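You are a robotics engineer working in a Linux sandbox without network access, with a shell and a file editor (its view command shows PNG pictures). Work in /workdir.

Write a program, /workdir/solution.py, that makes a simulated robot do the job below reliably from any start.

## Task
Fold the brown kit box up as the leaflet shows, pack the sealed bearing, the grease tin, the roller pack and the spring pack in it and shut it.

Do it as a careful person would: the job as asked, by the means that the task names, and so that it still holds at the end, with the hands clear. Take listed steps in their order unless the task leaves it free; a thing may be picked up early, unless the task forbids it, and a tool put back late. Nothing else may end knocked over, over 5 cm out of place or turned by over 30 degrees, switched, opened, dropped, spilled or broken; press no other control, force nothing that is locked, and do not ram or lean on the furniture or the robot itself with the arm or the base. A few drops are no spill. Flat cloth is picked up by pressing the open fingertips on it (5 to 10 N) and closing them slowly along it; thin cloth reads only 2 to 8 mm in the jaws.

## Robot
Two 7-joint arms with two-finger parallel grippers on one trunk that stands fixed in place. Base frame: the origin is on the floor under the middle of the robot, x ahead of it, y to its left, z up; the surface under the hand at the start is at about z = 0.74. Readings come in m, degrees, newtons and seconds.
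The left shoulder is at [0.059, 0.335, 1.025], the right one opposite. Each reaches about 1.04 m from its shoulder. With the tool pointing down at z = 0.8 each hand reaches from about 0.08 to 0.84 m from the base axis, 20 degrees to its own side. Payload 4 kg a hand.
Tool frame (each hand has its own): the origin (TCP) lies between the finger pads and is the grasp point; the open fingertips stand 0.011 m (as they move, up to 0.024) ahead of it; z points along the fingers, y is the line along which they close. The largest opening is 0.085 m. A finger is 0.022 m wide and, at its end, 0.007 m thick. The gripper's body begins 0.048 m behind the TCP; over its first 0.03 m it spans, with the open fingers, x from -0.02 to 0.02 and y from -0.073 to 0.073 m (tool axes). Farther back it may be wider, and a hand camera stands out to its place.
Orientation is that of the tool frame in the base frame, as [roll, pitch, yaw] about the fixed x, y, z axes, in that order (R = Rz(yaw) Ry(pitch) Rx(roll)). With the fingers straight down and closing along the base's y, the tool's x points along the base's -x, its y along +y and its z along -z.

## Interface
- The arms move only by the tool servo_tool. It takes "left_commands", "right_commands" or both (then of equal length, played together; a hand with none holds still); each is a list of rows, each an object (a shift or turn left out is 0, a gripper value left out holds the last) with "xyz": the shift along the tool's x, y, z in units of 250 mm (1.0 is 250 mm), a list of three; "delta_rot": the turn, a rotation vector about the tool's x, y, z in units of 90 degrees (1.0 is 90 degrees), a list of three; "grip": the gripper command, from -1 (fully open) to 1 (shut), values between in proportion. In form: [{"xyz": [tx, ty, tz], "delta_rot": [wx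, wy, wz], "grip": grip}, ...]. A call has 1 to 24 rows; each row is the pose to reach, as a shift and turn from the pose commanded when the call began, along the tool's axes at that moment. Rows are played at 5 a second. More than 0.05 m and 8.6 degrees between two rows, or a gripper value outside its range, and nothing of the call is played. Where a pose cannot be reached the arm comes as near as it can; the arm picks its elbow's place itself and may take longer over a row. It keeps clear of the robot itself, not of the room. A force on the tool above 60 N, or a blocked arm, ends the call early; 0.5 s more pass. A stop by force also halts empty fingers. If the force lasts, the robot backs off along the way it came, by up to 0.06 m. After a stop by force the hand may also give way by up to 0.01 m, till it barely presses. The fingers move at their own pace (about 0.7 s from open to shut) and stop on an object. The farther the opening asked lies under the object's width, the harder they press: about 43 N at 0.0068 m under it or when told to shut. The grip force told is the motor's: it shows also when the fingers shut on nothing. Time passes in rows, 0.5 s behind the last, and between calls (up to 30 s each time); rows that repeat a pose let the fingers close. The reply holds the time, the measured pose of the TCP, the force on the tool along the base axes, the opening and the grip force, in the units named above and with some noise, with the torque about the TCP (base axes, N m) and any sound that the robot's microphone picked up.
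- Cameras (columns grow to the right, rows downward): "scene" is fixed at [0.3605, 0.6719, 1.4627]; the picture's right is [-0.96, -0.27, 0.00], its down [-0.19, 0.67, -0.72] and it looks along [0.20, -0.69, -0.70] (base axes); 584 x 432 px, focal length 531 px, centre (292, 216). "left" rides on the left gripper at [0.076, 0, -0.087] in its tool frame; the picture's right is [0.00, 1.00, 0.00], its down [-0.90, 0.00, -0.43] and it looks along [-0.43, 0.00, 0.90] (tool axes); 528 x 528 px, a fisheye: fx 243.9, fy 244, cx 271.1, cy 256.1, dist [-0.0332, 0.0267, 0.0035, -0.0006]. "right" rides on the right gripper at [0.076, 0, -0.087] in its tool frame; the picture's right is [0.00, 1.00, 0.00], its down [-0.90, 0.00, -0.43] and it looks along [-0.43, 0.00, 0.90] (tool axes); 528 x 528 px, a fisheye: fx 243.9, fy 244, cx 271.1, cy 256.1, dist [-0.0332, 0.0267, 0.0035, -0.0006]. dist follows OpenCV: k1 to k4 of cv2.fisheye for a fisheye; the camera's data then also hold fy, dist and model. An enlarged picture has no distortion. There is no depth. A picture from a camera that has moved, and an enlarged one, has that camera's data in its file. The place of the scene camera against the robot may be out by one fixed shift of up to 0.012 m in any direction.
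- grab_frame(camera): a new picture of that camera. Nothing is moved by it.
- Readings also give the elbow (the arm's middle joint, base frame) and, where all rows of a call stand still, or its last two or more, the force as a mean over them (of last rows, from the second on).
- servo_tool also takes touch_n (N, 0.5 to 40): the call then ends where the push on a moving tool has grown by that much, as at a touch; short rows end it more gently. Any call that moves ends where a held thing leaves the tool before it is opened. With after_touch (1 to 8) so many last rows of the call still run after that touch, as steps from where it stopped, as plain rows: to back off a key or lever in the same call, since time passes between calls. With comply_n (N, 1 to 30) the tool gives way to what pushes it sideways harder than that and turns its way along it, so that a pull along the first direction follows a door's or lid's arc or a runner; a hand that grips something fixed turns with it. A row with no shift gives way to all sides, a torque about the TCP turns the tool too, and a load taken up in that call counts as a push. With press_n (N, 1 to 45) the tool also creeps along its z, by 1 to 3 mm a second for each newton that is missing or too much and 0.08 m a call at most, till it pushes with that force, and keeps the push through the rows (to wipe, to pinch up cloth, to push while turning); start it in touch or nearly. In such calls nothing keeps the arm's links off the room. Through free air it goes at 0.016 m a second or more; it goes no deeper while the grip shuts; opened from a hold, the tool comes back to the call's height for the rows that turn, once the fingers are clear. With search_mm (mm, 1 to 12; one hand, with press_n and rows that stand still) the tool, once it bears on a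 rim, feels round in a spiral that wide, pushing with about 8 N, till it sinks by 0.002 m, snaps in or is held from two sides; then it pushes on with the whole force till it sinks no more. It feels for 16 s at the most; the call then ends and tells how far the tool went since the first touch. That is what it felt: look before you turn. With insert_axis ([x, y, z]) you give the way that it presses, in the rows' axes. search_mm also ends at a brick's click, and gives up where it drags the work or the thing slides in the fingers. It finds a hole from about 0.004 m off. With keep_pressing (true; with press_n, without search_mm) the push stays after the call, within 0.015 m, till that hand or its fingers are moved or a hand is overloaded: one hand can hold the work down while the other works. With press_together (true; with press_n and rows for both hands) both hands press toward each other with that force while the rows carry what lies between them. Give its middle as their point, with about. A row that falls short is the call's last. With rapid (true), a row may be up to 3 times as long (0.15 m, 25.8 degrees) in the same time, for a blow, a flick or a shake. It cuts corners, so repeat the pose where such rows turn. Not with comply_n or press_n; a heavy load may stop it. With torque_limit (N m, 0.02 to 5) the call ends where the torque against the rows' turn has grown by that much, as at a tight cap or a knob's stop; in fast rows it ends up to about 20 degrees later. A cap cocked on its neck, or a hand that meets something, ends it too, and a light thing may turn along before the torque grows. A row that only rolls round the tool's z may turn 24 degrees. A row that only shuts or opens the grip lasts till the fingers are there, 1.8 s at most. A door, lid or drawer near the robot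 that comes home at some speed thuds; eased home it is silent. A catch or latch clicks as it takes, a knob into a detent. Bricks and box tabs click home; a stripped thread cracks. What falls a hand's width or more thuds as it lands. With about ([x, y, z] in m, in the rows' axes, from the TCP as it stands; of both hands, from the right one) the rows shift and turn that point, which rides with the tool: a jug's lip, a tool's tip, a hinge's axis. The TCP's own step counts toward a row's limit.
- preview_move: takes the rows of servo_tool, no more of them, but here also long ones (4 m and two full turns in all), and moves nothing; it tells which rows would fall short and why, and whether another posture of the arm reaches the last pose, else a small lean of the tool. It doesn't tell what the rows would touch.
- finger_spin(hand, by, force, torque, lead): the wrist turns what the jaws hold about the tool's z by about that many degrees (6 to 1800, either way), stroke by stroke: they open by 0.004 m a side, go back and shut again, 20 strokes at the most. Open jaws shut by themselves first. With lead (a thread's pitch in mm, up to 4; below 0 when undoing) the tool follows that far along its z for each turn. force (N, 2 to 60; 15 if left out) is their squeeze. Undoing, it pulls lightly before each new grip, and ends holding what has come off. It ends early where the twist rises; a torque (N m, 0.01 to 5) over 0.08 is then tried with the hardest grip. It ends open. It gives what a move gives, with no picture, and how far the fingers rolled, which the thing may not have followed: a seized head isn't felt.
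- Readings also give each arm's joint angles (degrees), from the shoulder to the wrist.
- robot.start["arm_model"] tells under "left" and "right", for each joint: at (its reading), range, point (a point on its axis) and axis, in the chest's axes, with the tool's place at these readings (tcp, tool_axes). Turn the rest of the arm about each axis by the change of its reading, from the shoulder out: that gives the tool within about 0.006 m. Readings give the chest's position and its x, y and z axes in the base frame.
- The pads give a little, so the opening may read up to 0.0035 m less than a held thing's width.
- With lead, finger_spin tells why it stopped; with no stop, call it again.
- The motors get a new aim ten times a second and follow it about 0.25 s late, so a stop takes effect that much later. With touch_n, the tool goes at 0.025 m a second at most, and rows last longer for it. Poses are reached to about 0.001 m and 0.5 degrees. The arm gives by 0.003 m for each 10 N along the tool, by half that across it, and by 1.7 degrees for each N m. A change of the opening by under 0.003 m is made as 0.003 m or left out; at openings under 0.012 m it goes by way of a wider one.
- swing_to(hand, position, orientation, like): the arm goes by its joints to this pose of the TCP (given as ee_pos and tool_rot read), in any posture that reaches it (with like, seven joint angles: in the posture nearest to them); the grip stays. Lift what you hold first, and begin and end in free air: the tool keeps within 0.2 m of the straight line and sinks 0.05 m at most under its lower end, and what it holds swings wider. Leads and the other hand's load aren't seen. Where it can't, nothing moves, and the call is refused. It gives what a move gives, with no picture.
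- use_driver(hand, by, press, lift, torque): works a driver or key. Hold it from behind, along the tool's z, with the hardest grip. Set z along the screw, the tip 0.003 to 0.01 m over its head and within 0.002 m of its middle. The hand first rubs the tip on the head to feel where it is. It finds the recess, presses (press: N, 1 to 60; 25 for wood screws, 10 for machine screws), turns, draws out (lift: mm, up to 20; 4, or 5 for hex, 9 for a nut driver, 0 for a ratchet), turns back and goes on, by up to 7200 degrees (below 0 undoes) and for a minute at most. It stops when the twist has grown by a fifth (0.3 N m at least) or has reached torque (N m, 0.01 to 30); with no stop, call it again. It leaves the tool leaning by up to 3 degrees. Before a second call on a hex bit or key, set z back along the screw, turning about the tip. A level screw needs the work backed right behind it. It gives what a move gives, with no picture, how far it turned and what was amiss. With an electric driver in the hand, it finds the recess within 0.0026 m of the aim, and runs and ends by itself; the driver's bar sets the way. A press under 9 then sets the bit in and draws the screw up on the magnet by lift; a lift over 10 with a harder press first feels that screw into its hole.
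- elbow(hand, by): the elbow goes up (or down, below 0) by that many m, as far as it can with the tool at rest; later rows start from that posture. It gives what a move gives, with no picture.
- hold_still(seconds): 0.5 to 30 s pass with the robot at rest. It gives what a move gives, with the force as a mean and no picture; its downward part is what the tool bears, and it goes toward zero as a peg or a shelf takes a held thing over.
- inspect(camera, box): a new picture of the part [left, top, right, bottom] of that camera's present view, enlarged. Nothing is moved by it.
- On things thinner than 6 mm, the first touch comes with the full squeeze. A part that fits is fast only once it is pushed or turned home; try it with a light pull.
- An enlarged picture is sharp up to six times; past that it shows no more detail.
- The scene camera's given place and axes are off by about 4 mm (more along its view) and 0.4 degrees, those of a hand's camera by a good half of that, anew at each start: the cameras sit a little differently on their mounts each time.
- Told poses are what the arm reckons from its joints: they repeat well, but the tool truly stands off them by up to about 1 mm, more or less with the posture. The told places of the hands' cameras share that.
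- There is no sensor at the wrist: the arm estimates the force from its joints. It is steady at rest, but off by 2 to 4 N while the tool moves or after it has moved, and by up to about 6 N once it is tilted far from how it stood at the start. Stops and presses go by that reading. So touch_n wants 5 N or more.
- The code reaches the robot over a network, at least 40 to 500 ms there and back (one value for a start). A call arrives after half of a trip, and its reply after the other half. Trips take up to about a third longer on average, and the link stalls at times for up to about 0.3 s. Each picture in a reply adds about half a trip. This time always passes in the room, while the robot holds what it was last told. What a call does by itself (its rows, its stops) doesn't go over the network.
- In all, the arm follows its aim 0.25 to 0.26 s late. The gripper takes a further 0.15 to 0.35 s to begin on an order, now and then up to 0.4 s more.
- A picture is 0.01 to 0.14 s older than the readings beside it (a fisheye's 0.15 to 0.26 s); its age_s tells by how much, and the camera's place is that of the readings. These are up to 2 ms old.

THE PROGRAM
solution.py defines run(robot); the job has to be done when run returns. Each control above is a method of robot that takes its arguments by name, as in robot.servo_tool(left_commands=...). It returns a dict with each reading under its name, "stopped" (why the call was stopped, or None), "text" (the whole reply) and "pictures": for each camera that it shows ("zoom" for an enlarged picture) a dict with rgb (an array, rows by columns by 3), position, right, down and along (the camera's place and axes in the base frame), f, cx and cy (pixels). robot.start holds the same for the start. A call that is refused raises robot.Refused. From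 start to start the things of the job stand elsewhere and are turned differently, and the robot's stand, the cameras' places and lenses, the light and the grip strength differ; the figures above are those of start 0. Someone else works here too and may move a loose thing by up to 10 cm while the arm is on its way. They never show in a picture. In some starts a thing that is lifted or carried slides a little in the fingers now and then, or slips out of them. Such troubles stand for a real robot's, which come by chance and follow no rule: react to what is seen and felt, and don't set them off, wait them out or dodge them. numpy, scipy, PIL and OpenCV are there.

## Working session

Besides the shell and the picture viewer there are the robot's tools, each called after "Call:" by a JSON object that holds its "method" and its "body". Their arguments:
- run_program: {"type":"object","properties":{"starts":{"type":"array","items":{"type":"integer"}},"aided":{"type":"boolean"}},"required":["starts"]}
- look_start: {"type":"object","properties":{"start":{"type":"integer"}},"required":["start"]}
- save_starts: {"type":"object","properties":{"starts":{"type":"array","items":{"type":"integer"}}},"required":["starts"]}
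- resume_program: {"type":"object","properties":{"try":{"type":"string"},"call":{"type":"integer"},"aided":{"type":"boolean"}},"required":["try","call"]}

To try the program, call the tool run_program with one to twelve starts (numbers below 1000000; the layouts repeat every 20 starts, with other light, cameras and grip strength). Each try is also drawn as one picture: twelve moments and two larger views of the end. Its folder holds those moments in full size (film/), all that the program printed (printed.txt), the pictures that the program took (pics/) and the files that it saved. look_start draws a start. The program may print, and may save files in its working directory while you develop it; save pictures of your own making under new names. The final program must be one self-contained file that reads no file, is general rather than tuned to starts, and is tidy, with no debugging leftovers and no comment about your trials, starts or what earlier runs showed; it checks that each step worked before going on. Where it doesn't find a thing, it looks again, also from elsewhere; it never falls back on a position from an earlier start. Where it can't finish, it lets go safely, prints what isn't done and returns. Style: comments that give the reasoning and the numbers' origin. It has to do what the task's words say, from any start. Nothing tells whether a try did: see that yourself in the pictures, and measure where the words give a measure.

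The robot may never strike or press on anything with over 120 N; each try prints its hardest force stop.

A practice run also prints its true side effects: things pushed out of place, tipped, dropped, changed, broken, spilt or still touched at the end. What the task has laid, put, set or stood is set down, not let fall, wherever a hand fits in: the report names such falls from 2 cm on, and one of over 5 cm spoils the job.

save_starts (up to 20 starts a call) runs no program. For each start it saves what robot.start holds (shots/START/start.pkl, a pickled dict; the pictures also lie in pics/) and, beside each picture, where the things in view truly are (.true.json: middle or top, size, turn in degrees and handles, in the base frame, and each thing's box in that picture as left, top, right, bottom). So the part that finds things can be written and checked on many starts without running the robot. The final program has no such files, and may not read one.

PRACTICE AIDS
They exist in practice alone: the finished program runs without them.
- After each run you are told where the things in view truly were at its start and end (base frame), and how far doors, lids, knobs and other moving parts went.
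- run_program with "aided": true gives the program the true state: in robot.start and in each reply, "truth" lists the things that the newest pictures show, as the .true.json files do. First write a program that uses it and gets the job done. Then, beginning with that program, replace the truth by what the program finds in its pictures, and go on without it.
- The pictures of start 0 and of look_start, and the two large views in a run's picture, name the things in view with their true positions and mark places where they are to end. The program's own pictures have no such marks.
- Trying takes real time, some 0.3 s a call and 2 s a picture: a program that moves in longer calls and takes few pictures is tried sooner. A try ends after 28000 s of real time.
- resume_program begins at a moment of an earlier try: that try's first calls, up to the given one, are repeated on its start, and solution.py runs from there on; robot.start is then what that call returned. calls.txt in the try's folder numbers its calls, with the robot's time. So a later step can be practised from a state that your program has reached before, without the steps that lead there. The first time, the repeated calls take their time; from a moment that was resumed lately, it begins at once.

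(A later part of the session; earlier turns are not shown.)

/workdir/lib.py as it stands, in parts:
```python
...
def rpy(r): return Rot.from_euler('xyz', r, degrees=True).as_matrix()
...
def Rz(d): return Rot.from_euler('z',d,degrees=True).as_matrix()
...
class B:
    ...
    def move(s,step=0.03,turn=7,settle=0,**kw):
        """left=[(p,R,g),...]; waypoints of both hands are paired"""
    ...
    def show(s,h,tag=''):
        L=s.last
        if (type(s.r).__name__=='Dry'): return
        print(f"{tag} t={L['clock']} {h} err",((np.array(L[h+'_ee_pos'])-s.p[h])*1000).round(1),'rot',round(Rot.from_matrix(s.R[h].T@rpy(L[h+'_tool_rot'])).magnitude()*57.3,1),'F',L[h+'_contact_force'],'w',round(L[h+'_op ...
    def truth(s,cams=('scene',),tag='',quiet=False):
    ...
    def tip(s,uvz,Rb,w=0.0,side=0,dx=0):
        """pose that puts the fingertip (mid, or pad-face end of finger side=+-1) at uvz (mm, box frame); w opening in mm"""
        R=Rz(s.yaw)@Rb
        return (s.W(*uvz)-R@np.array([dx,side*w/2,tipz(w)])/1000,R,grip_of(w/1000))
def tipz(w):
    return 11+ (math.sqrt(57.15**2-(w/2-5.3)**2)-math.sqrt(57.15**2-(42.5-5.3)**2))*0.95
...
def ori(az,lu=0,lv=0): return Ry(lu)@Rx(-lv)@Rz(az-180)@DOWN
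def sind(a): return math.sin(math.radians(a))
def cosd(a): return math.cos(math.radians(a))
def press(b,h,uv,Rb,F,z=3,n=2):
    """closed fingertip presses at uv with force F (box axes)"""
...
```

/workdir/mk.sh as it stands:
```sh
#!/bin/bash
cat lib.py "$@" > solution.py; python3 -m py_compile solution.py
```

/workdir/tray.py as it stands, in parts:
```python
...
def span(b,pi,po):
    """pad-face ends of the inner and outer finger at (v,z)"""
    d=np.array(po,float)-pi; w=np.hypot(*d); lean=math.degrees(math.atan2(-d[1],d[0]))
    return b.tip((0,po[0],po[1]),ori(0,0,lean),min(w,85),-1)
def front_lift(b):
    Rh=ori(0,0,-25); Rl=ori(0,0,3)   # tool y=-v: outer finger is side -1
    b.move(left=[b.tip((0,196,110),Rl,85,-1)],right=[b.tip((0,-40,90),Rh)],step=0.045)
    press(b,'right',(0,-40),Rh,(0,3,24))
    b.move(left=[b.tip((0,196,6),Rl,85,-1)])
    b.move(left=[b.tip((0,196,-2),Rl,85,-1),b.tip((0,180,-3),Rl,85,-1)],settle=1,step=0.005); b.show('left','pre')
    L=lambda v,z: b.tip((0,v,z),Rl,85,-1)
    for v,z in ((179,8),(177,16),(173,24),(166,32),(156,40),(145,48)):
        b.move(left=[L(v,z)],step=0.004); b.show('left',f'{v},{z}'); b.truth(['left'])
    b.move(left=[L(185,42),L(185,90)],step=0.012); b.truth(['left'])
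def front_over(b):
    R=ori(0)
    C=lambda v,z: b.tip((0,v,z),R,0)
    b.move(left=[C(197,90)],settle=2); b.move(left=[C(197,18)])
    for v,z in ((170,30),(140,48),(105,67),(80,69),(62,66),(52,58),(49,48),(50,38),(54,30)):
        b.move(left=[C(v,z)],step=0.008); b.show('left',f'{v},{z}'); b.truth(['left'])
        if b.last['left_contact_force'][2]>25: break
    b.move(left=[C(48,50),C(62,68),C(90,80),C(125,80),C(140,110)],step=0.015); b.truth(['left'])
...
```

```bash
cd /workdir && head -95 runs/018_start10/printed.txt | cut -c1-130
```

```text
  T  ([0.488, 0.03], 10.2, 0) 
swing t=14.7 left err [ 0.1 -0.3  0. ] rot 0.3 F [0.7, 1.2, -1.9] w 85.1 q [  28   20    4   95   -2   66 -124]
swing t=23.1 right err [ 0.   0.3 -0.1] rot 0.1 F [-1.1, 1.0, 1.0] w 85.1 q [ 30  29   8  80  -4  71 -11]
  T  ([0.488, 0.03], 10.2, 0) 
press t=32.4 right err [ 6.2  2.7 13.8] rot 1.5 F [3.7, 0.0, 21.8] w 0.0
pre t=35.4 left err [-7.7 -2.7  2.2] rot 0.9 F [-9.4, -1.0, 7.2] w 85.6
lift t=38.7 left err [-6.1 -1.8  2.9] rot 1.0 F [-7.2, 0.3, 7.8] w 85.6
  T  ([0.488, 0.03], 10.2, 0) Rs=28
over t=47.0 left err [-2.9 -1.7 14.2] rot 0.2 F [-9.3, 4.6, 26.2] w 0.0
  T  ([0.489, 0.03], 10.2, 0) Rb=-38 Rf=-38 Rs=150
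  T  ([0.488, 0.03], 10.2, 0) Rb=-27 Rf=-27 Rs=80
press t=61.3 right err [-1.2  3.2 10.2] rot 0.9 F [-3.6, -2.0, 23.4] w 0.0
pre t=65.1 left err [8.7 1.7 2.7] rot 1.1 F [14.3, 0.9, -0.5] w 85.6
lift t=68.4 left err [5.3 1.  3.7] rot 1.1 F [9.3, 1.4, 3.1] w 85.6
  T  ([0.488, 0.031], 10.2, 0) Ls=30 Rb=-27 Rf=-27 Rs=80
  GAP 4 ['run:209', 'side:157']
over t=77.2 left err [ 5.8  0.2 15.8] rot 0.9 F [3.3, 5.4, 22.0] w 0.0
  T  ([0.488, 0.03], 10.2, 0) Lb=-24 Lf=-24 Ls=146 Rb=-27 Rf=-27 Rs=80
  GAP 11 ['run:209', 'side:158']
  T  ([0.488, 0.03], 10.2, 0) Lb=-10 Lf=-10 Ls=76 Rb=-27 Rf=-27 Rs=80
press t=89.5 right err [ 1.   1.4 10.1] rot 0.5 F [-1.2, -2.7, 17.5] w 0.0
  T  ([0.488, 0.031], 10.2, 0) Lb=-10 Ls=76 Rb=-27 Rf=141 Rs=80
pinch t=98.9 left err [-0.2 -0.1  0.7] rot 0.2 F [1.0, -1.6, 0.6] w 8.4
  T  ([0.488, 0.031], 10.2, 0) Lb=-10 Ls=76 Rb=-27 Rf=170 Rs=89
  T  ([0.489, 0.031], 10.2, 0) Lb=-10 Ls=76 Rb=-27 Rf=92 Rs=80
  T  ([0.489, 0.031], 10.2, 0) Lb=-10 Lf=139 Ls=77 Rb=-27 Rf=92 Rs=80
pinch t=110.5 left err [ 0.2 -0.2  0.3] rot 0.0 F [3.0, 2.2, 1.1] w 8.4
  T  ([0.489, 0.031], 10.2, 0) Lb=-10 Lf=171 Ls=89 Rb=-27 Rf=92 Rs=80
  T  ([0.489, 0.031], 10.2, 0) Lb=-10 Lf=92 Ls=76 Rb=-27 Rf=92 Rs=80
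press t=130.0 left err [ 0.6 -0.3  9.9] rot 0.3 F [-3.2, 3.7, 19.9] w 0.0
  T  ([0.489, 0.031], 10.2, 0) Lf=92 Ls=76 Rb=139 Rf=92 Rs=80
pinch t=138.0 right err [-0.5 -0.6  0.4] rot 0.1 F [0.5, 0.8, 0.0] w 9.2
  T  ([0.489, 0.03], 10.2, 0) Lb=-10 Lf=92 Ls=76 Rb=169 Rf=92 Rs=89
  T  ([0.489, 0.03], 10.2, 0) Lf=92 Ls=76 Rb=91 Rf=92 Rs=79
  T  ([0.489, 0.03], 10.2, 0) Lb=138 Lf=92 Ls=77 Rb=91 Rf=92 Rs=79
pinch t=155.3 right err [-0.1 -0.3 -0.4] rot 0.2 F [2.4, 0.2, 2.4] w 9.7
  T  ([0.489, 0.03], 10.2, 0) Lb=169 Lf=92 Ls=90 Rb=91 Rf=92 Rs=79
  T  ([0.489, 0.03], 10.2, 0) Lb=99 Lf=92 Ls=76 Rb=91 Rf=92 Rs=79
press t=171.3 right err [ 2.5  4.6 13.7] rot 1.0 F [-0.4, 3.2, 22.2] w 0.0
pre t=174.7 left err [-1.4  8.8  1.9] rot 1.2 F [-1.7, 14.6, 7.4] w 85.6
179,8 t=176.0 left err [-1.5  8.4 -1.1] rot 0.9 F [-0.4, 14.4, -0.4] w 85.6
  T  ([0.489, 0.029], 10.2, 0) I=4 Lb=99 Lf=92 Ls=76 Rb=91 Rf=92 Rs=79 T=4
177,16 t=177.4 left err [-1.5  8.7 -1.3] rot 1.0 F [-0.7, 14.3, 1.4] w 85.6
  T  ([0.489, 0.029], 10.2, 0) I=9 Lb=99 Lf=92 Ls=76 Rb=91 Rf=92 Rs=79 T=9
173,24 t=178.9 left err [-1.5  8.5 -0. ] rot 1.0 F [-0.4, 13.9, 3.2] w 85.6
  T  ([0.489, 0.029], 10.2, 0) I=15 Lb=99 Lf=92 Ls=76 Rb=91 Rf=92 Rs=79 T=15
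166,32 t=180.3 left err [-1.2  7.4  2.1] rot 1.3 F [-0.6, 13.3, 7.5] w 85.6
  T  ([0.489, 0.029], 10.2, 0) I=29 Lb=99 Lf=92 Ls=76 Rb=91 Rf=92 Rs=79 T=16
156,40 t=182.0 left err [-0.9  5.3  3.2] rot 1.1 F [-0.8, 8.8, 8.9] w 85.6
  T  ([0.489, 0.029], 10.2, 0) I=50 Lb=99 Lf=92 Ls=76 Rb=91 Rf=92 Rs=79 T=14
145,48 t=183.6 left err [-0.3  2.  -0.3] rot 0.4 F [-0.5, 4.1, 0.9] w 85.1
  T  ([0.489, 0.029], 10.2, 0) I=69 Lb=99 Lf=92 Ls=76 Rb=91 Rf=92 Rs=79 T=14
  T  ([0.489, 0.029], 10.2, 0) I=33 Lb=99 Lf=92 Ls=76 Rb=91 Rf=92 Rs=79 T=4
170,30 t=190.4 left err [0.  1.5 0.8] rot 0.2 F [2.6, 2.1, -0.1] w 0.0
  T  ([0.489, 0.029], 10.2, 0) I=60 Lb=99 Lf=92 Ls=76 Rb=91 Rf=92 Rs=79 T=11
140,48 t=192.2 left err [-0.2  1.3 -0.1] rot 0.2 F [0.3, 3.4, 0.3] w 0.0
  T  ([0.489, 0.028], 10.2, 0) F=16 I=76 Lb=99 Lf=92 Ls=76 Rb=91 Rf=92 Rs=79 T=15
105,67 t=194.3 left err [-0.3  0.3  0.7] rot 0.1 F [0.6, 1.5, 1.9] w 0.0
  T  ([0.49, 0.028], 10.2, 0) F=51 I=71 Lb=99 Lf=92 Ls=76 Rb=91 Rf=92 Rs=79 T=13
80,69 t=195.9 left err [-0.4 -0.7  1.3] rot 0.2 F [0.1, 2.1, 2.6] w 0.0
  T  ([0.49, 0.028], 10.2, 0) F=74 I=67 Lb=99 Lf=92 Ls=76 Rb=91 Rf=92 Rs=79 T=12
62,66 t=197.3 left err [ 0.3 -0.1  0.8] rot 0.1 F [1.1, 1.5, 2.6] w 0.0
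  T  ([0.49, 0.028], 10.2, 0) F=90 I=63 Lb=99 Lf=93 Ls=76 Rb=91 Rf=92 Rs=79 T=11
52,58 t=198.6 left err [0.  2.8 4. ] rot 0.5 F [0.1, 5.0, 8.4] w 0.0
  T  ([0.49, 0.028], 10.2, 0) F=92 I=72 Lb=99 Lf=96 Ls=77 Rb=91 Rf=98 Rs=78 T=11
49,48 t=199.8 left err [-0.   3.7  9.5] rot 0.5 F [-3.5, 8.4, 19.2] w 0.0
  T  ([0.49, 0.028], 10.2, 0) F=92 I=77 Lb=99 Lf=97 Ls=78 Rb=91 Rf=98 Rs=78 T=13
50,38 t=201.1 left err [ 0.1  2.4 16.8] rot 0.5 F [-5.9, 10.3, 33.0] w 0.0
  T  ([0.49, 0.028], 10.2, 0) F=92 I=80 Lb=99 Lf=97 Ls=79 Rb=91 Rf=98 Rs=79 T=14
  T  ([0.49, 0.028], 10.2, 0) F=50 I=43 Lb=99 Lf=92 Ls=76 Rb=91 Rf=92 Rs=79 T=4
  T  ([0.49, 0.028], 10.2, 0) F=50 I=43 Lb=99 Lf=92 Ls=76 Rb=91 Rf=92 Rs=79 T=4
(33, 90) t=210.6 left err [0.  0.8 0.6] rot 0.5 F [1.2, 3.6, 0.7] w 85.1
  T  ([0.49, 0.028], 10.2, 0) F=85 I=43 Lb=99 Lf=92 Ls=76 Rb=91 Rf=92 Rs=79 T=4
(38, 68) t=212.3 left err [-0.5  0.5  0.6] rot 0.2 F [-0.3, 3.3, 0.9] w 66.9
  T  ([0.49, 0.028], 10.2, 0) F=86 I=43 Lb=99 Lf=92 Ls=76 Rb=91 Rf=92 Rs=79 T=4
(44, 55) t=214.3 left err [-0.8  3.2 -0.9] rot 0.8 F [-0.9, 6.5, -1.2] w 56.8
  T  ([0.49, 0.028], 10.2, 0) F=76 I=53 Lb=99 Lf=92 Ls=76 Rb=91 Rf=92 Rs=79 T=3
(47, 42) t=216.0 left err [-0.9  5.1  0. ] rot 1.0 F [-1.1, 9.5, 0.3] w 49.5
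  T  ([0.49, 0.028], 10.2, 0) F=71 I=58 Lb=99 Lf=92 Ls=76 Rb=91 Rf=92 Rs=79 T=4
(52, 31) t=217.6 left err [-0.9  6.1  2.1] rot 1.4 F [-1.6, 10.5, 3.4] w 45.1
  T  ([0.49, 0.028], 10.2, 0) F=74 I=65 Lb=99 Lf=92 Ls=76 Rb=91 Rf=92 Rs=79
(61, 21) t=219.4 left err [0.1 1.2 5.1] rot 0.6 F [-1.0, 2.8, 8.1] w 44.4
  T  ([0.49, 0.028], 10.2, 0) F=83 I=65 Lb=99 Lf=92 Ls=76 Rb=91 Rf=92 Rs=79
(70, 17) t=220.8 left err [ 0.3 -0.3  6.5] rot 0.2 F [-0.4, 2.4, 11.4] w 44.4
  T  ([0.49, 0.028], 10.2, 0) F=81 I=67 Lb=99 Lf=92 Ls=76 Rb=91 Rf=92 Rs=79 T=4
(78, 15) t=222.3 left err [ 0.7 -0.4  6.3] rot 0.2 F [-0.4, 1.9, 9.6] w 44.0
  T  ([0.49, 0.028], 10.2, 0) F=78 I=69 Lb=99 Lf=92 Ls=76 Rb=91 Rf=92 Rs=79 T=8
(81, 15) t=228.5 left err [ 1.  -0.6  5.9] rot 0.4 F [0.0, 1.6, 10.3] w 44.4
  T  ([0.49, 0.028], 10.2, 0) F=78 I=70 Lb=99 Lf=92 Ls=76 Rb=91 Rf=92 Rs=79 T=8
  T  ([0.49, 0.028], 10.2, 0) F=77 I=72 Lb=99 Lf=92 Ls=76 Rb=91 Rf=92 Rs=79 T=8
STOP stopped in row 3 (left hand): the held thing left the tool; the commanded pose is now the measured one
Traceback (most recent call last):
```

```bash
cd /workdir
grep -n "18[3-7]\.\|17[01]\." runs/018_start10/calls.txt
cat > e1.py <<'E'
def run(robot):
    b=B(robot); b.truth(['left'])
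    Rn=ori(-90)
    b.move(right=[b.tip((0,-45,90),ori(0,0,-25))]); b.move(right=[b.tip((0,-84,90),Rn,85)]); b.truth(['right'])
    for z,w in ((58,85),(54,85),(51,82),(48,76),(45,70),(42,64),(39,62),(36,62)):
        b.move(right=[b.tip((0,-84,z),Rn,w)],step=0.004,settle=2); b.show('right',f'{z},{w}'); b.truth(['right'])
        if b.last['right_contact_force'][2]>10: break
    front_over(b)
E
./mk.sh tray.py e1.py
```

```text
89:89 170.0 s servo_tool
90:90 171.3 s servo_tool
103:103 183.6 s servo_tool
104:104 183.7 s grab_frame
105:105 186.1 s servo_tool
106:106 186.2 s grab_frame
107:107 187.7 s servo_tool
```

Call:
{"method": "resume_program", "body": {"try": "018_start10", "call": 106, "aided": true}}

```text
start 10: the program ran to its end; ended at 221 s after 36 calls; force stops 0; side effects: kit box left back ear is still touched; kit box right back ear is still touched; picture: runs/019_start10/film.png
truly, at the start (base frame, m): brown kit box middle [0.488, 0.03, 0.741], turned -170.0 degrees; sealed bearing middle [0.623, 0.344, 0.749], turned -6.0 degrees; brown kit box inside top [0.489, 0.029, 0.743], turned -170.0 degrees; grease tin middle [0.513, 0.323, 0.75], turned -162.0 degrees; roller pack middle [0.538, -0.351, 0.751], turned 155.0 degrees; spring pack middle [0.738, -0.27, 0.751], turned -7.0 degrees; brown kit box inner wall middle [0.459, 0.194, 0.741], turned to 0.0 degrees (shut 90.0, open 0.0); brown kit box wall top middle [0.464, 0.167, 0.741], turned to -0.0 degrees (shut 90.0, open 0.0); brown kit box front wall middle [0.469, 0.14, 0.741], turned to -0.0 degrees (shut 90.0, open 0.0); brown kit box left front ear middle [0.573, 0.16, 0.741], turned to -0.0 degrees (shut 90.0, open 0.0); brown kit box right front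 ear middle [0.364, 0.122, 0.741], turned to -0.0 degrees (shut 90.0, open 0.0); brown kit box right back ear middle [0.404, -0.097, 0.741], turned to 0.0 degrees (shut 90.0, open 0.0); brown kit box right lid wing middle [0.433, -0.204, 0.741], turned to 0.0 degrees (shut 90.0, open 0.0); brown kit box back wall middle [0.508, -0.079, 0.741], turned to -0.0 degrees (shut 90.0, open 0.0); brown kit box lid middle [0.527, -0.183, 0.741], turned to 0.0 degrees (shut 90.0, open 0.0); brown kit box left side middle [0.593, 0.049, 0.741], turned to 0.0 degrees (shut 90.0, open 0.0)
truly, at the end (base frame, m): brown kit box middle [0.49, 0.028, 0.741], turned -170.0 degrees; sealed bearing middle [0.623, 0.344, 0.749], turned -6.0 degrees; brown kit box inside top [0.491, 0.027, 0.743], turned -170.0 degrees; grease tin middle [0.513, 0.323, 0.75], turned -162.0 degrees; roller pack middle [0.538, -0.351, 0.751], turned 155.0 degrees; spring pack middle [0.738, -0.27, 0.751], turned -7.0 degrees; brown kit box right back ear middle [0.453, -0.062, 0.765], turned to 92.3 degrees (shut 90.0, open 0.0); brown kit box back wall middle [0.51, -0.081, 0.741], turned to 0.1 degrees (shut 90.0, open 0.0); brown kit box left back ear middle [0.557, -0.04, 0.765], turned to 99.5 degrees (shut 90.0, open 0.0); brown kit box inner wall middle [0.468, 0.152, 0.799], turned to 61.6 degrees (shut 90.0, open 0.0); brown kit box right side middle [0.411, 0.014, 0.766], turned to 92.0 degrees (shut 90.0, open 0.0); brown kit box left side middle [0.57, 0.043, 0.766], turned to 91.9 degrees (shut 90.0, open 0.0); brown kit box front wall middle [0.471, 0.133, 0.756], turned to 37.1 degrees (shut 90.0, open 0.0); brown kit box left front ear middle [0.526, 0.118, 0.765], turned to 91.7 degrees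 (shut 90.0, open 0.0); brown kit box right front ear middle [0.425, 0.1, 0.765], turned to 91.9 degrees (shut 90.0, open 0.0); brown kit box lid middle [0.529, -0.186, 0.742], turned to -0.0 degrees (shut 90.0, open 0.0)
truly, parts that move: brown kit box inner wall turns from 90 (shut) to 0 (open) degrees: 0 at the start, 0 to 121.6 on the way, 61.6 at the end; brown kit box wall top turns from 90 (shut) to 0 (open) degrees: -0 at the start, -0 to 16.4 on the way, 3.8 at the end; brown kit box front wall turns from 90 (shut) to 0 (open) degrees: -0 at the start, -0.1 to 90.6 on the way, 37.1 at the end; brown kit box left front ear turns from 90 (shut) to 0 (open) degrees: -0 at the start, -24.4 to 170.9 on the way, 91.7 at the end; brown kit box right front ear turns from 90 (shut) to 0 (open) degrees: -0 at the start, -38.2 to 170.4 on the way, 91.9 at the end; brown kit box right back ear turns from 90 (shut) to 0 (open) degrees: 0 at the start, -38.2 to 169.4 on the way, 92.3 at the end; brown kit box right lid wing turns from 90 (shut) to 0 (open) degrees: 0 at the start, 0 to 0 on the way, 0 at the end; brown kit box back wall turns from 90 (shut) to 0 (open) degrees: -0 at the start, -0 to 0.7 on the way, 0.1 at the end
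99 Lf=92 Ls=76 Rb=91 Rf=92 Rs=79 T=4
  T  ([0.489, 0.029], 10.2, 0) I=33 Lb=99 Lf=92 Ls=76 Rb=91 Rf=92 Rs=79 T=4
58,85 t=194.2 right err [ -1.9  -2.2 -11. ] rot 0.5 F [0.8, 0.2, 5.6] w 86.5
  T  ([0.489, 0.029], 10.2, 0) I=33 Lb=100 Lf=92 Ls=83 Rb=92 Rf=92 Rs=87 T=4
54,85 t=195.6 right err [ -2.   -2.  -10.8] rot 0.5 F [0.6, 0.6, 5.8] w 87.1
  T  ([0.489, 0.029], 10.2, 0) I=33 Lb=100 Lf=92 Ls=87 Rb=92 Rf=92 Rs=91 T=4
51,82 t=197.6 right err [ -2.   -1.8 -11.3] rot 0.9 F [-0.2, 1.1, 5.5] w 84.7
  T  ([0.489, 0.029], 10.2, 0) I=33 Lb=100 Lf=92 Ls=91 Rb=92 Rf=92 Rs=91 T=4
48,76 t=199.9 right err [-3.4 -1.9 -9.3] rot 1.1 F [-1.4, 0.8, 9.3] w 79.6
  T  ([0.489, 0.029], 10.2, 0) I=33 Lb=100 Lf=92 Ls=90 Rb=92 Rf=92 Rs=92 T=4
45,70 t=201.4 right err [-5.1 -2.4 -6.3] rot 1.4 F [-5.2, -0.2, 14.5] w 73.3
  T  ([0.49, 0.029], 10.2, 0) I=33 Lb=99 Lf=92 Ls=89 Rb=92 Rf=92 Rs=92 T=4
170,30 t=205.7 left err [-0.3  1.5 -0.2] rot 0.3 F [-0.5, 4.2, 2.0] w 0.0
  T  ([0.49, 0.029], 10.2, 0) I=60 Lb=99 Lf=92 Ls=92 Rb=92 Rf=92 Rs=92 T=11
140,48 t=207.6 left err [-0.4  1.1 -0.2] rot 0.2 F [1.2, 3.2, -0.2] w 0.0
  T  ([0.49, 0.028], 10.2, 1) F=14 I=78 Lb=99 Lf=92 Ls=92 Rb=92 Rf=92 Rs=92 T=15
105,67 t=209.6 left err [0.4 0.4 0.5] rot 0.2 F [1.1, 3.0, -0.2] w 0.0
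  T  ([0.49, 0.028], 10.2, 0) F=43 I=80 Lb=100 Lf=92 Ls=92 Rb=93 Rf=92 Rs=92 T=13
80,69 t=211.2 left err [ 0.5 -0.3  0.4] rot 0.3 F [0.3, 3.2, 0.1] w 0.0
  T  ([0.49, 0.028], 10.2, 0) F=63 I=79 Lb=100 Lf=92 Ls=92 Rb=93 Rf=92 Rs=92 T=13
62,66 t=212.7 left err [ 0.3 -0.4 -0. ] rot 0.2 F [1.8, 2.7, 1.6] w 0.0
  T  ([0.49, 0.028], 10.2, 0) F=79 I=76 Lb=100 Lf=92 Ls=92 Rb=92 Rf=92 Rs=92 T=12
  GAP 7 ['run:213', 'front_over:196']
52,58 t=213.9 left err [ 0.6 -0.1  0.6] rot 0.1 F [1.4, 2.0, 3.2] w 0.0
  T  ([0.49, 0.028], 10.2, 0) F=88 I=80 Lb=100 Lf=92 Ls=92 Rb=92 Rf=92 Rs=92 T=12
  GAP 7 ['run:213', 'front_over:196']
49,48 t=215.2 left err [ 0.3 -0.6  1.4] rot 0.1 F [0.5, 3.0, 4.4] w 0.0
  T  ([0.49, 0.028], 10.2, 0) F=91 I=91 Lb=100 Lf=92 Ls=92 Rb=92 Rf=92 Rs=92 T=14
  GAP 11 ['run:213', 'front_over:196']
50,38 t=216.4 left err [ 0.1 -0.7  1.8] rot 0.2 F [1.9, 0.6, 3.2] w 0.0
  T  ([0.49, 0.028], 10.2, 0) F=90 I=106 Lb=100 Lf=92 Ls=92 Rb=92 Rf=92 Rs=92 T=14
54,30 t=217.7 left err [ 0.2 -1.5  0.9] rot 0.3 F [-0.2, -1.0, 2.1] w 0.0
  T  ([0.49, 0.028], 10.2, 0) F=85 I=122 Lb=100 Lf=92 Ls=92 Rb=92 Rf=92 Rs=92 T=13
  GAP 6 ['run:213', 'front_over:198']
  T  ([0.49, 0.028], 10.2, 0) F=37 I=62 Lb=100 Lf=92 Ls=92 Rb=92 Rf=92 Rs=92 T=4
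```

```bash
cd /workdir
tail -2 runs/019_start10/calls.txt
cat > e1.py <<'E'
def run(robot):
    b=B(robot); b.truth(['left'])
    b.move(left=[span(b,(110,125),(165,60))]); b.move(left=[span(b,(95,90),(150,25))]); b.truth(['left'])
    for pi,po in (((33,90),(87,25)),((38,72),(87,25)),((44,57),(87,25)),((47,44),(87,24)),((52,34),(87,22)),((61,25),(87,20)),((70,20),(87,18)),((76,17),(87,17)),((81,17),(86,17))):
        b.move(left=[span(b,pi,po)],step=0.008,settle=2); b.show('left',f'{pi}'); b.truth(['left'])
        if b.last['left_contact_force'][2]>30: return
    for z in (14,11,8):
        b.move(left=[span(b,(81,z),(86,z))],settle=2); b.show('left',f'{z}'); b.truth(['left'])
    b.move(left=[span(b,(68,15),(98,15))],settle=3); b.truth(['left'])
    b.move(left=[span(b,(68,100),(98,100))]); b.truth(['left'])
E
./mk.sh tray.py e1.py
```

```text
141 221.2 s servo_tool
142 221.3 s grab_frame
```

Call:
{"method": "resume_program", "body": {"try": "019_start10", "call": 142, "aided": true}}

```text
start 10: the program ran to its end; ended at 248 s after 32 calls; force stops 0; side effects: kit box front is still touched; kit box roll is still touched; kit box inner is still touched; kit box right back ear is still touched; kit box left back ear is still touched; picture: runs/020_start10/film.png
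truly, at the start (base frame, m): brown kit box middle [0.488, 0.03, 0.741], turned -170.0 degrees; sealed bearing middle [0.623, 0.344, 0.749], turned -6.0 degrees; brown kit box inside top [0.489, 0.029, 0.743], turned -170.0 degrees; grease tin middle [0.513, 0.323, 0.75], turned -162.0 degrees; roller pack middle [0.538, -0.351, 0.751], turned 155.0 degrees; spring pack middle [0.738, -0.27, 0.751], turned -7.0 degrees; brown kit box inner wall middle [0.459, 0.194, 0.741], turned to 0.0 degrees (shut 90.0, open 0.0); brown kit box wall top middle [0.464, 0.167, 0.741], turned to -0.0 degrees (shut 90.0, open 0.0); brown kit box front wall middle [0.469, 0.14, 0.741], turned to -0.0 degrees (shut 90.0, open 0.0); brown kit box left front ear middle [0.573, 0.16, 0.741], turned to -0.0 degrees (shut 90.0, open 0.0); brown kit box right front ear middle [0.364, 0.122, 0.741], turned to -0.0 degrees (shut 90.0, open 0.0); brown kit box right back ear middle [0.404, -0.097, 0.741], turned to 0.0 degrees (shut 90.0, open 0.0); brown kit box right lid wing middle [0.433, -0.204, 0.741], turned to 0.0 degrees (shut 90.0, open 0.0); brown kit box back wall middle [0.508, -0.079, 0.741], turned to -0.0 degrees (shut 90.0, open 0.0); brown kit box lid middle [0.527, -0.183, 0.741], turned to 0.0 degrees (shut 90.0, open 0.0); brown kit box left side middle [0.593, 0.049, 0.741], turned to 0.0 degrees (shut 90.0, open 0.0)
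truly, at the end (base frame, m): brown kit box middle [0.486, 0.018, 0.782], turned -169.0 degrees; sealed bearing middle [0.623, 0.344, 0.749], turned -6.0 degrees; brown kit box inside top [0.487, 0.016, 0.783], turned -169.0 degrees; grease tin middle [0.513, 0.323, 0.75], turned -162.0 degrees; roller pack middle [0.541, -0.361, 0.751], turned 166.0 degrees; spring pack middle [0.738, -0.27, 0.751], turned -7.0 degrees; brown kit box inner wall middle [0.474, 0.085, 0.875], turned to 104.0 degrees (shut 90.0, open 0.0); brown kit box front wall middle [0.471, 0.1, 0.846], turned to 45.2 degrees (shut 90.0, open 0.0); brown kit box wall top middle [0.469, 0.108, 0.873], turned to 4.5 degrees (shut 90.0, open 0.0); brown kit box left front ear middle [0.525, 0.088, 0.841], turned to 91.6 degrees (shut 90.0, open 0.0); brown kit box back wall middle [0.505, -0.082, 0.741], turned to 27.9 degrees (shut 90.0, open 0.0); brown kit box right front ear middle [0.424, 0.069, 0.841], turned to 91.8 degrees (shut 90.0, open 0.0); brown kit box left back ear middle [0.555, -0.044, 0.77], turned to 116.2 degrees (shut 90.0, open 0.0); brown kit box right back ear middle [0.447, -0.068, 0.768], turned to 107.2 degrees (shut 90.0, open 0.0); brown kit box left side middle [0.568, 0.021, 0.804], turned to 92.0 degrees (shut 90.0, open 0.0); brown kit box right side middle [0.409, -0.008, 0.804], turned to 92.0 degrees (shut 90.0, open 0.0)
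truly, parts that move: brown kit box inner wall turns from 90 (shut) to 0 (open) degrees: 0 at the start, 0 to 121.6 on the way, 104 at the end; brown kit box wall top turns from 90 (shut) to 0 (open) degrees: -0 at the start, -0.6 to 15 on the way, 4.5 at the end; brown kit box front wall turns from 90 (shut) to 0 (open) degrees: -0 at the start, -0 to 90.6 on the way, 45.2 at the end; brown kit box left front ear turns from 90 (shut) to 0 (open) degrees: -0 at the start, -0 to 91.7 on the way, 91.6 at the end; brown kit box right front ear turns from 90 (shut) to 0 (open) degrees: -0 at the start, -0 to 91.9 on the way, 91.8 at the end; brown kit box right back ear turns from 90 (shut) to 0 (open) degrees: 0 at the start, 0 to 119.7 on the way, 107.2 at the end; brown kit box right lid wing turns from 90 (shut) to 0 (open) degrees: 0 at the start, 0 to 0 on the way, 0 at the end; brown kit box back wall turns from 90 (shut) to 0 (open) degrees: -0 at the start, -0 to 28 on the way, 27.9 at the end
  T  ([0.49, 0.028], 10.2, 0) F=37 I=62 Lb=100 Lf=92 Ls=92 Rb=92 Rf=92 Rs=92 T=4
  T  ([0.49, 0.028], 10.2, 0) F=37 I=62 Lb=99 Lf=92 Ls=92 Rb=92 Rf=92 Rs=92 T=4
(33, 90) t=227.8 left err [-0.1  1.6  0.2] rot 0.3 F [0.9, 3.8, -0.7] w 85.1
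  T  ([0.49, 0.028], 10.2, 0) F=84 I=61 Lb=99 Lf=92 Ls=92 Rb=92 Rf=92 Rs=92 T=4
(38, 72) t=229.2 left err [-0.8  1.3 -0.6] rot 0.2 F [1.6, 4.3, -3.3] w 68.9
  T  ([0.49, 0.028], 10.2, 0) F=85 I=61 Lb=100 Lf=92 Ls=92 Rb=92 Rf=92 Rs=92 T=4
(44, 57) t=230.9 left err [-1.  -0.1 -0.5] rot 0.3 F [1.7, 1.4, -2.4] w 54.3
  T  ([0.492, 0.018], 10.7, 1) F=64 I=85 Lb=109 Lf=92 Ls=92 Rb=104 Rf=92 Rs=92 T=6
(47, 44) t=232.5 left err [0.  0.7 0.1] rot 0.3 F [2.2, 3.4, -2.7] w 48.0
  T  ([0.493, 0.007], 10.2, 1) F=61 I=87 Lb=121 Lf=92 Ls=92 Rb=116 Rf=92 Rs=92 T=3
(52, 34) t=234.1 left err [-0.7  2.5  1.4] rot 0.8 F [-0.7, 5.2, 2.6] w 48.4
  T  ([0.493, 0.005], 10.7, 0) F=70 I=90 Lb=123 Lf=92 Ls=92 Rb=118 Rf=92 Rs=92
(61, 25) t=235.8 left err [0.7 1.1 2.7] rot 0.1 F [2.3, 3.1, 5.8] w 48.4
  T  ([0.493, 0.005], 10.7, 0) F=72 I=92 Lb=124 Lf=92 Ls=92 Rb=118 Rf=92 Rs=92 T=2
(70, 20) t=237.2 left err [0.8 0.5 3.3] rot 0.2 F [2.2, 2.5, 1.8] w 48.4
  T  ([0.493, 0.005], 10.7, 0) F=70 I=94 Lb=124 Lf=92 Ls=92 Rb=118 Rf=92 Rs=92 T=7
(76, 17) t=238.7 left err [ 0.5 -0.2  2.3] rot 0.3 F [1.2, 2.5, 2.2] w 48.4
  T  ([0.492, 0.005], 11.0, 0) F=71 I=99 Lb=124 Lf=92 Ls=92 Rb=119 Rf=92 Rs=92 T=8
(81, 17) t=240.1 left err [1.8 0.7 1.4] rot 0.1 F [4.2, 2.4, 1.6] w 48.4
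  T  ([0.492, 0.005], 11.0, 0) F=68 I=102 Lb=124 Lf=92 Ls=92 Rb=119 Rf=92 Rs=92 T=8
14 t=241.6 left err [1.5 0.5 2.9] rot 0.1 F [4.3, 3.7, 5.6] w 49.9
  T  ([0.492, 0.005], 11.0, 0) F=68 I=104 Lb=124 Lf=92 Ls=92 Rb=119 Rf=92 Rs=92 T=8
11 t=243.0 left err [1.1 2.  2.9] rot 0.3 F [3.2, 6.3, 8.4] w 51.7
  T  ([0.492, 0.005], 11.0, 0) F=67 I=112 Lb=124 Lf=92 Ls=92 Rb=119 Rf=92 Rs=92 T=4
8 t=244.5 left err [1.1 2.6 2.7] rot 0.3 F [3.7, 7.0, 8.1] w 51.7
  T  ([0.492, 0.005], 11.0, 0) F=67 I=118 Lb=124 Lf=92 Ls=92 Rb=119 Rf=92 Rs=92
  T  ([0.491, 0.005], 11.0, 0) F=68 I=116 Lb=124 Lf=92 Ls=92 Rb=120 Rf=92 Rs=92
  GAP 11 ['<module>:74', 'run:215']
  T  ([0.486, 0.018], 10.7, 28) B=28 F=45 I=104 Lb=116 Lf=92 Ls=92 Rb=107 Rf=92 Rs=92 T=4
```

```bash
cd /workdir && cat > e1.py <<'E'
def run(robot):
    b=B(robot); b.truth(['left'])
    b.move(right=[(b.p['right']-[0,0,0.004],b.R['right'])],settle=2); b.show('right','hold'); b.truth(['right'])
    b.move(left=[span(b,(130,125),(165,60))]); b.move(left=[span(b,(110,105),(145,35))]); b.truth(['left'])
    for pi,po in (((58,100),(87,40)),((58,76),(87,38)),((55,62),(87,36)),((55,52),(87,33)),((58,42),(87,30)),((63,34),(87,27)),((69,28),(87,25)),((75,24),(87,23)),((81,22),(86,22))):
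        b.move(left=[span(b,pi,po)],step=0.008,settle=2); b.show('left',f'{pi}'); b.truth(['left'])
        if b.last['left_contact_force'][2]>30 or b.last['left_opening']*1000>np.hypot(pi[0]-po[0],pi[1]-po[1])+15: return
    for z in (19,16,13):
        b.move(left=[span(b,(81,z),(86,z))],settle=2); b.show('left',f'{z}'); b.truth(['left'])
    b.move(left=[span(b,(68,15),(98,15))],settle=3); b.truth(['left'])
E
./mk.sh tray.py e1.py
```

```text
(no output)
```

Call:
{"method": "resume_program", "body": {"try": "019_start10", "call": 142, "aided": true}}

```text
start 10: the program ran to its end; ended at 248 s after 32 calls; force stops 0; side effects: kit box inner is still touched; kit box left back ear is still touched; kit box right back ear is still touched; picture: runs/021_start10/film.png
truly, at the start (base frame, m): brown kit box middle [0.488, 0.03, 0.741], turned -170.0 degrees; sealed bearing middle [0.623, 0.344, 0.749], turned -6.0 degrees; brown kit box inside top [0.489, 0.029, 0.743], turned -170.0 degrees; grease tin middle [0.513, 0.323, 0.75], turned -162.0 degrees; roller pack middle [0.538, -0.351, 0.751], turned 155.0 degrees; spring pack middle [0.738, -0.27, 0.751], turned -7.0 degrees; brown kit box inner wall middle [0.459, 0.194, 0.741], turned to 0.0 degrees (shut 90.0, open 0.0); brown kit box wall top middle [0.464, 0.167, 0.741], turned to -0.0 degrees (shut 90.0, open 0.0); brown kit box front wall middle [0.469, 0.14, 0.741], turned to -0.0 degrees (shut 90.0, open 0.0); brown kit box left front ear middle [0.573, 0.16, 0.741], turned to -0.0 degrees (shut 90.0, open 0.0); brown kit box right front ear middle [0.364, 0.122, 0.741], turned to -0.0 degrees (shut 90.0, open 0.0); brown kit box right back ear middle [0.404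, -0.097, 0.741], turned to 0.0 degrees (shut 90.0, open 0.0); brown kit box right lid wing middle [0.433, -0.204, 0.741], turned to 0.0 degrees (shut 90.0, open 0.0); brown kit box back wall middle [0.508, -0.079, 0.741], turned to -0.0 degrees (shut 90.0, open 0.0); brown kit box lid middle [0.527, -0.183, 0.741], turned to 0.0 degrees (shut 90.0, open 0.0); brown kit box left side middle [0.593, 0.049, 0.741], turned to 0.0 degrees (shut 90.0, open 0.0)
truly, at the end (base frame, m): brown kit box middle [0.491, 0.028, 0.741], turned -170.0 degrees; sealed bearing middle [0.623, 0.344, 0.749], turned -6.0 degrees; brown kit box inside top [0.491, 0.026, 0.743], turned -170.0 degrees; grease tin middle [0.513, 0.323, 0.75], turned -162.0 degrees; roller pack middle [0.538, -0.351, 0.751], turned 155.0 degrees; spring pack middle [0.738, -0.27, 0.751], turned -7.0 degrees; brown kit box inner wall middle [0.477, 0.101, 0.773], turned to 119.4 degrees (shut 90.0, open 0.0); brown kit box front wall middle [0.475, 0.113, 0.766], turned to 89.3 degrees (shut 90.0, open 0.0); brown kit box wall top middle [0.475, 0.111, 0.793], turned to 41.5 degrees (shut 90.0, open 0.0); brown kit box back wall middle [0.51, -0.082, 0.741], turned to 0.1 degrees (shut 90.0, open 0.0); brown kit box right back ear middle [0.453, -0.062, 0.765], turned to 92.4 degrees (shut 90.0, open 0.0); brown kit box left back ear middle [0.557, -0.04, 0.765], turned to 99.3 degrees (shut 90.0, open 0.0); brown kit box right side middle [0.411, 0.014, 0.766], turned to 92.0 degrees (shut 90.0, open 0.0); brown kit box left side middle [0.57, 0.042, 0.766], turned to 92.0 degrees (shut 90.0, open 0.0); brown kit box lid middle [0.529, -0.186, 0.742], turned to -0.0 degrees (shut 90.0, open 0.0); brown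 kit box right lid wing middle [0.435, -0.206, 0.742], turned to 0.0 degrees (shut 90.0, open 0.0)
truly, parts that move: brown kit box inner wall turns from 90 (shut) to 0 (open) degrees: 0 at the start, 0 to 138.5 on the way, 119.4 at the end; brown kit box wall top turns from 90 (shut) to 0 (open) degrees: -0 at the start, -0 to 55.2 on the way, 41.5 at the end; brown kit box front wall turns from 90 (shut) to 0 (open) degrees: -0 at the start, -0 to 90.7 on the way, 89.3 at the end; brown kit box left front ear turns from 90 (shut) to 0 (open) degrees: -0 at the start, -0 to 91.7 on the way, 89.6 at the end; brown kit box right front ear turns from 90 (shut) to 0 (open) degrees: -0 at the start, -0 to 91.9 on the way, 89.6 at the end; brown kit box right back ear turns from 90 (shut) to 0 (open) degrees: 0 at the start, 0 to 92.5 on the way, 92.4 at the end; brown kit box right lid wing turns from 90 (shut) to 0 (open) degrees: 0 at the start, 0 to 0 on the way, 0 at the end; brown kit box back wall turns from 90 (shut) to 0 (open) degrees: -0 at the start, -0 to 0.1 on the way, 0.1 at the end
  T  ([0.49, 0.028], 10.2, 0) F=37 I=62 Lb=100 Lf=92 Ls=92 Rb=92 Rf=92 Rs=92
hold t=222.8 right err [1.3 0.  2.4] rot 0.3 F [-0.3, 1.7, 9.8] w 73.7
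  T  ([0.49, 0.028], 10.2, 0) F=37 I=62 Lb=99 Lf=92 Ls=92 Rb=92 Rf=92 Rs=92
  T  ([0.49, 0.028], 10.2, 0) F=37 I=62 Lb=99 Lf=92 Ls=92 Rb=92 Rf=92 Rs=92 T=4
(58, 100) t=229.2 left err [-0.4  0.2  0.2] rot 0.2 F [0.4, 2.5, -3.7] w 66.9
  T  ([0.49, 0.028], 10.2, 0) F=90 I=61 Lb=99 Lf=92 Ls=92 Rb=92 Rf=92 Rs=92 T=4
(58, 76) t=230.8 left err [-1.   0.5 -0.8] rot 0.4 F [2.6, 2.6, -2.9] w 48.0
  T  ([0.49, 0.028], 10.2, 0) F=88 I=61 Lb=99 Lf=92 Ls=92 Rb=92 Rf=92 Rs=92 T=4
(55, 62) t=232.5 left err [-0.7  0.   0.1] rot 0.1 F [-0.2, 2.4, -1.0] w 41.6
  T  ([0.49, 0.028], 10.2, 0) F=90 I=76 Lb=99 Lf=92 Ls=92 Rb=92 Rf=92 Rs=92 T=6
(55, 52) t=234.1 left err [0.  0.2 0.2] rot 0.2 F [1.1, 0.7, 0.3] w 37.2
  T  ([0.49, 0.028], 10.2, 0) F=90 I=92 Lb=99 Lf=92 Ls=92 Rb=92 Rf=92 Rs=92 T=8
(58, 42) t=235.8 left err [-1.   0.1  0.1] rot 0.3 F [-1.1, -0.5, 0.1] w 31.9
  T  ([0.49, 0.028], 10.2, 0) F=90 I=110 Lb=99 Lf=92 Ls=92 Rb=92 Rf=92 Rs=92 T=10
(63, 34) t=237.2 left err [-0.   1.1  0.2] rot 0.2 F [1.5, 2.7, 0.9] w 26.0
  T  ([0.49, 0.028], 10.2, 0) F=88 I=125 Lb=99 Lf=92 Ls=92 Rb=92 Rf=92 Rs=92 T=12
(69, 28) t=238.7 left err [-0.3 -0.3  1.4] rot 0.2 F [1.2, 1.4, 1.4] w 20.0
  T  ([0.49, 0.028], 10.2, 0) F=91 I=138 Lb=99 Lf=92 Ls=92 Rb=92 Rf=92 Rs=92 T=11
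(75, 24) t=240.1 left err [ 0.1 -2.3  3.9] rot 0.3 F [1.6, 0.7, 9.1] w 17.6
  T  ([0.49, 0.028], 10.2, 0) F=91 I=138 Lb=99 Lf=91 Ls=92 Rb=92 Rf=91 Rs=92 T=17
(81, 22) t=241.6 left err [ 0.2 -3.1  4.9] rot 0.0 F [1.4, -1.5, 9.5] w 14.3
  T  ([0.49, 0.028], 10.2, 0) F=91 I=134 Lb=99 Lf=90 Ls=92 Rb=92 Rf=90 Rs=92 T=31
19 t=243.5 left err [ 0.1 -1.4  6.4] rot 0.1 F [0.6, 1.1, 13.9] w 11.7
  T  ([0.49, 0.028], 10.2, 0) F=91 I=127 Lb=99 Lf=90 Ls=92 Rb=92 Rf=90 Rs=92 T=45
16 t=245.0 left err [-0.1 -0.9  8.7] rot 0.2 F [-1.2, 2.6, 18.2] w 10.3
  T  ([0.49, 0.028], 10.2, 0) F=91 I=124 Lb=99 Lf=90 Ls=92 Rb=92 Rf=90 Rs=92 T=51
13 t=246.4 left err [-0.2 -0.6 11.1] rot 0.4 F [-3.1, 3.7, 23.3] w 9.7
  T  ([0.49, 0.028], 10.2, 0) F=91 I=123 Lb=99 Lf=90 Ls=92 Rb=92 Rf=90 Rs=92 T=55
  T  ([0.491, 0.028], 10.2, 0) F=89 I=119 Lb=99 Lf=90 Ls=92 Rb=92 Rf=90 Rs=92 T=42
```

```bash
cd /workdir
sed -n 78,92p runs/018_start10/calls.txt | tr '\n' ';'
python3 - <<'E'
s=open('tray.py').read()
i=s.index('def front_lift')
s=s[:i]+'''def tipmeas(b,h,w,side):
    L=b.last; p=np.array(L[h+'_ee_pos'])+rpy(L[h+'_tool_rot'])@np.array([0,side*w/2,tipz(w)])/1000
    return Rz(-b.yaw)@(p-b.c)*1000
def front_lift(b,pre=6):
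    Rh=ori(0,0,-25); Rl=ori(0,0,3)   # tool y=-v: outer finger is side -1
    b.move(left=[b.tip((0,196,110),Rl,85,-1)],right=[b.tip((0,-30,90),Rh)],step=0.045)
    press(b,'right',(0,-30),Rh,(0,3,24))
    L=lambda v,z: b.tip((0,v,z),Rl,85,-1)
    b.move(left=[L(196,6)])
    b.move(left=[L(196,-1),L(181,-1.5)],settle=2,step=0.005); b.show('left','pre')
    e=tipmeas(b,'left',85,-1); print('edge',e); r=e[1]-86.5-pre
    A=lambda a,r=r: L(86.5+r*cosd(a),-1+r*sind(a))
    for a in (8,16,24,32,40,48):
        b.move(left=[A(a-4),A(a)],step=0.005); b.show('left',f'{a}'); b.truth(['left'])
    b.move(left=[A(40),A(32),A(24),A(22,r+14),L(200,100)],step=0.008); b.truth(['left'])
def front_up(b):
    R=ori(0)
    C=lambda v,z: b.tip((0,v,z),R,0)
    b.move(left=[C(200,100)],settle=2); b.move(left=[C(200,10)])
    for v,z in ((188,18),(178,42),(160,62),(130,80),(95,86),(75,85),(62,73)):
        b.move(left=[C(v,z)],step=0.008); b.show('left',f'{v},{z}'); b.truth(['left'])
    b.move(left=[C(75,85),C(100,86),C(135,80),C(165,75),C(165,120)],step=0.015); b.truth(['left'])
def hold_sides(b):
    Rn=ori(-90)
    b.move(right=[b.tip((0,-35,90),ori(0,0,-25))]); b.move(right=[b.tip((0,-84,90),Rn,85)])
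    b.move(right=[b.tip((0,-84,z),Rn,w) for z,w in ((58,85),(44,85),(38,78),(33,72))],step=0.006,settle=2); b.show('right','hold'); b.truth(['right'])
def front_over(b):
    R=ori(0)
    C=lambda v,z: b.tip((0,v,z),R,0)
    b.move(left=[C(175,120),C(175,60)])
    for v,z in ((135,75),(100,82),(75,82),(60,70),(50,56),(48,44),(50,34)):
        b.move(left=[C(v,z)],step=0.008); b.show('left',f'{v},{z}'); b.truth(['left'])
        if b.last['left_contact_force'][2]>25: break
    b.move(left=[C(48,46),C(52,60),C(66,76),C(90,84),C(125,84),C(150,84),C(150,125)],step=0.015); b.truth(['left'])
def front_roll(b):
    b.move(left=[span(b,(130,125),(165,60))]); b.move(left=[span(b,(110,105),(145,35))]); b.truth(['left'])
    for pi,po in (((58,100),(87,40)),((58,74),(87,38)),((54,60),(87,36)),((53,48),(87,33)),((55,38),(87,29)),((61,29),(87,25)),((68,24),(87,22)),((75,20),(87,19)),((81,18),(86,18))):
        b.move(left=[span(b,pi,po)],step=0.008,settle=2); b.show('left',f'{pi}'); b.truth(['left'])
        if b.last['left_contact_force'][2]>30 or b.last['left_opening']*1000>np.hypot(pi[0]-po[0],pi[1]-po[1])+15: return
    b.move(left=[span(b,(68,18),(98,18))],settle=3); b.truth(['left'])
'''
open('tray.py','w').write(s)
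E
cat > e1.py <<'E'
def run(robot):
    b=B(robot); b.truth(['left'])
    front_lift(b); front_up(b); hold_sides(b); front_over(b); front_roll(b)
E
./mk.sh tray.py e1.py
```

```text
78 148.3 s servo_tool;79 148.4 s grab_frame;80 155.3 s servo_tool;81 155.4 s grab_frame;82 157.9 s servo_tool;83 158.0 s grab_frame;84 160.1 s servo_tool;85 161.1 s servo_tool;86 165.3 s servo_tool;87 167.0 s servo_tool;88 168.6 s servo_tool;89 170.0 s servo_tool;90 171.3 s servo_tool;91 172.7 s servo_tool;92 174.7 s servo_tool;
```

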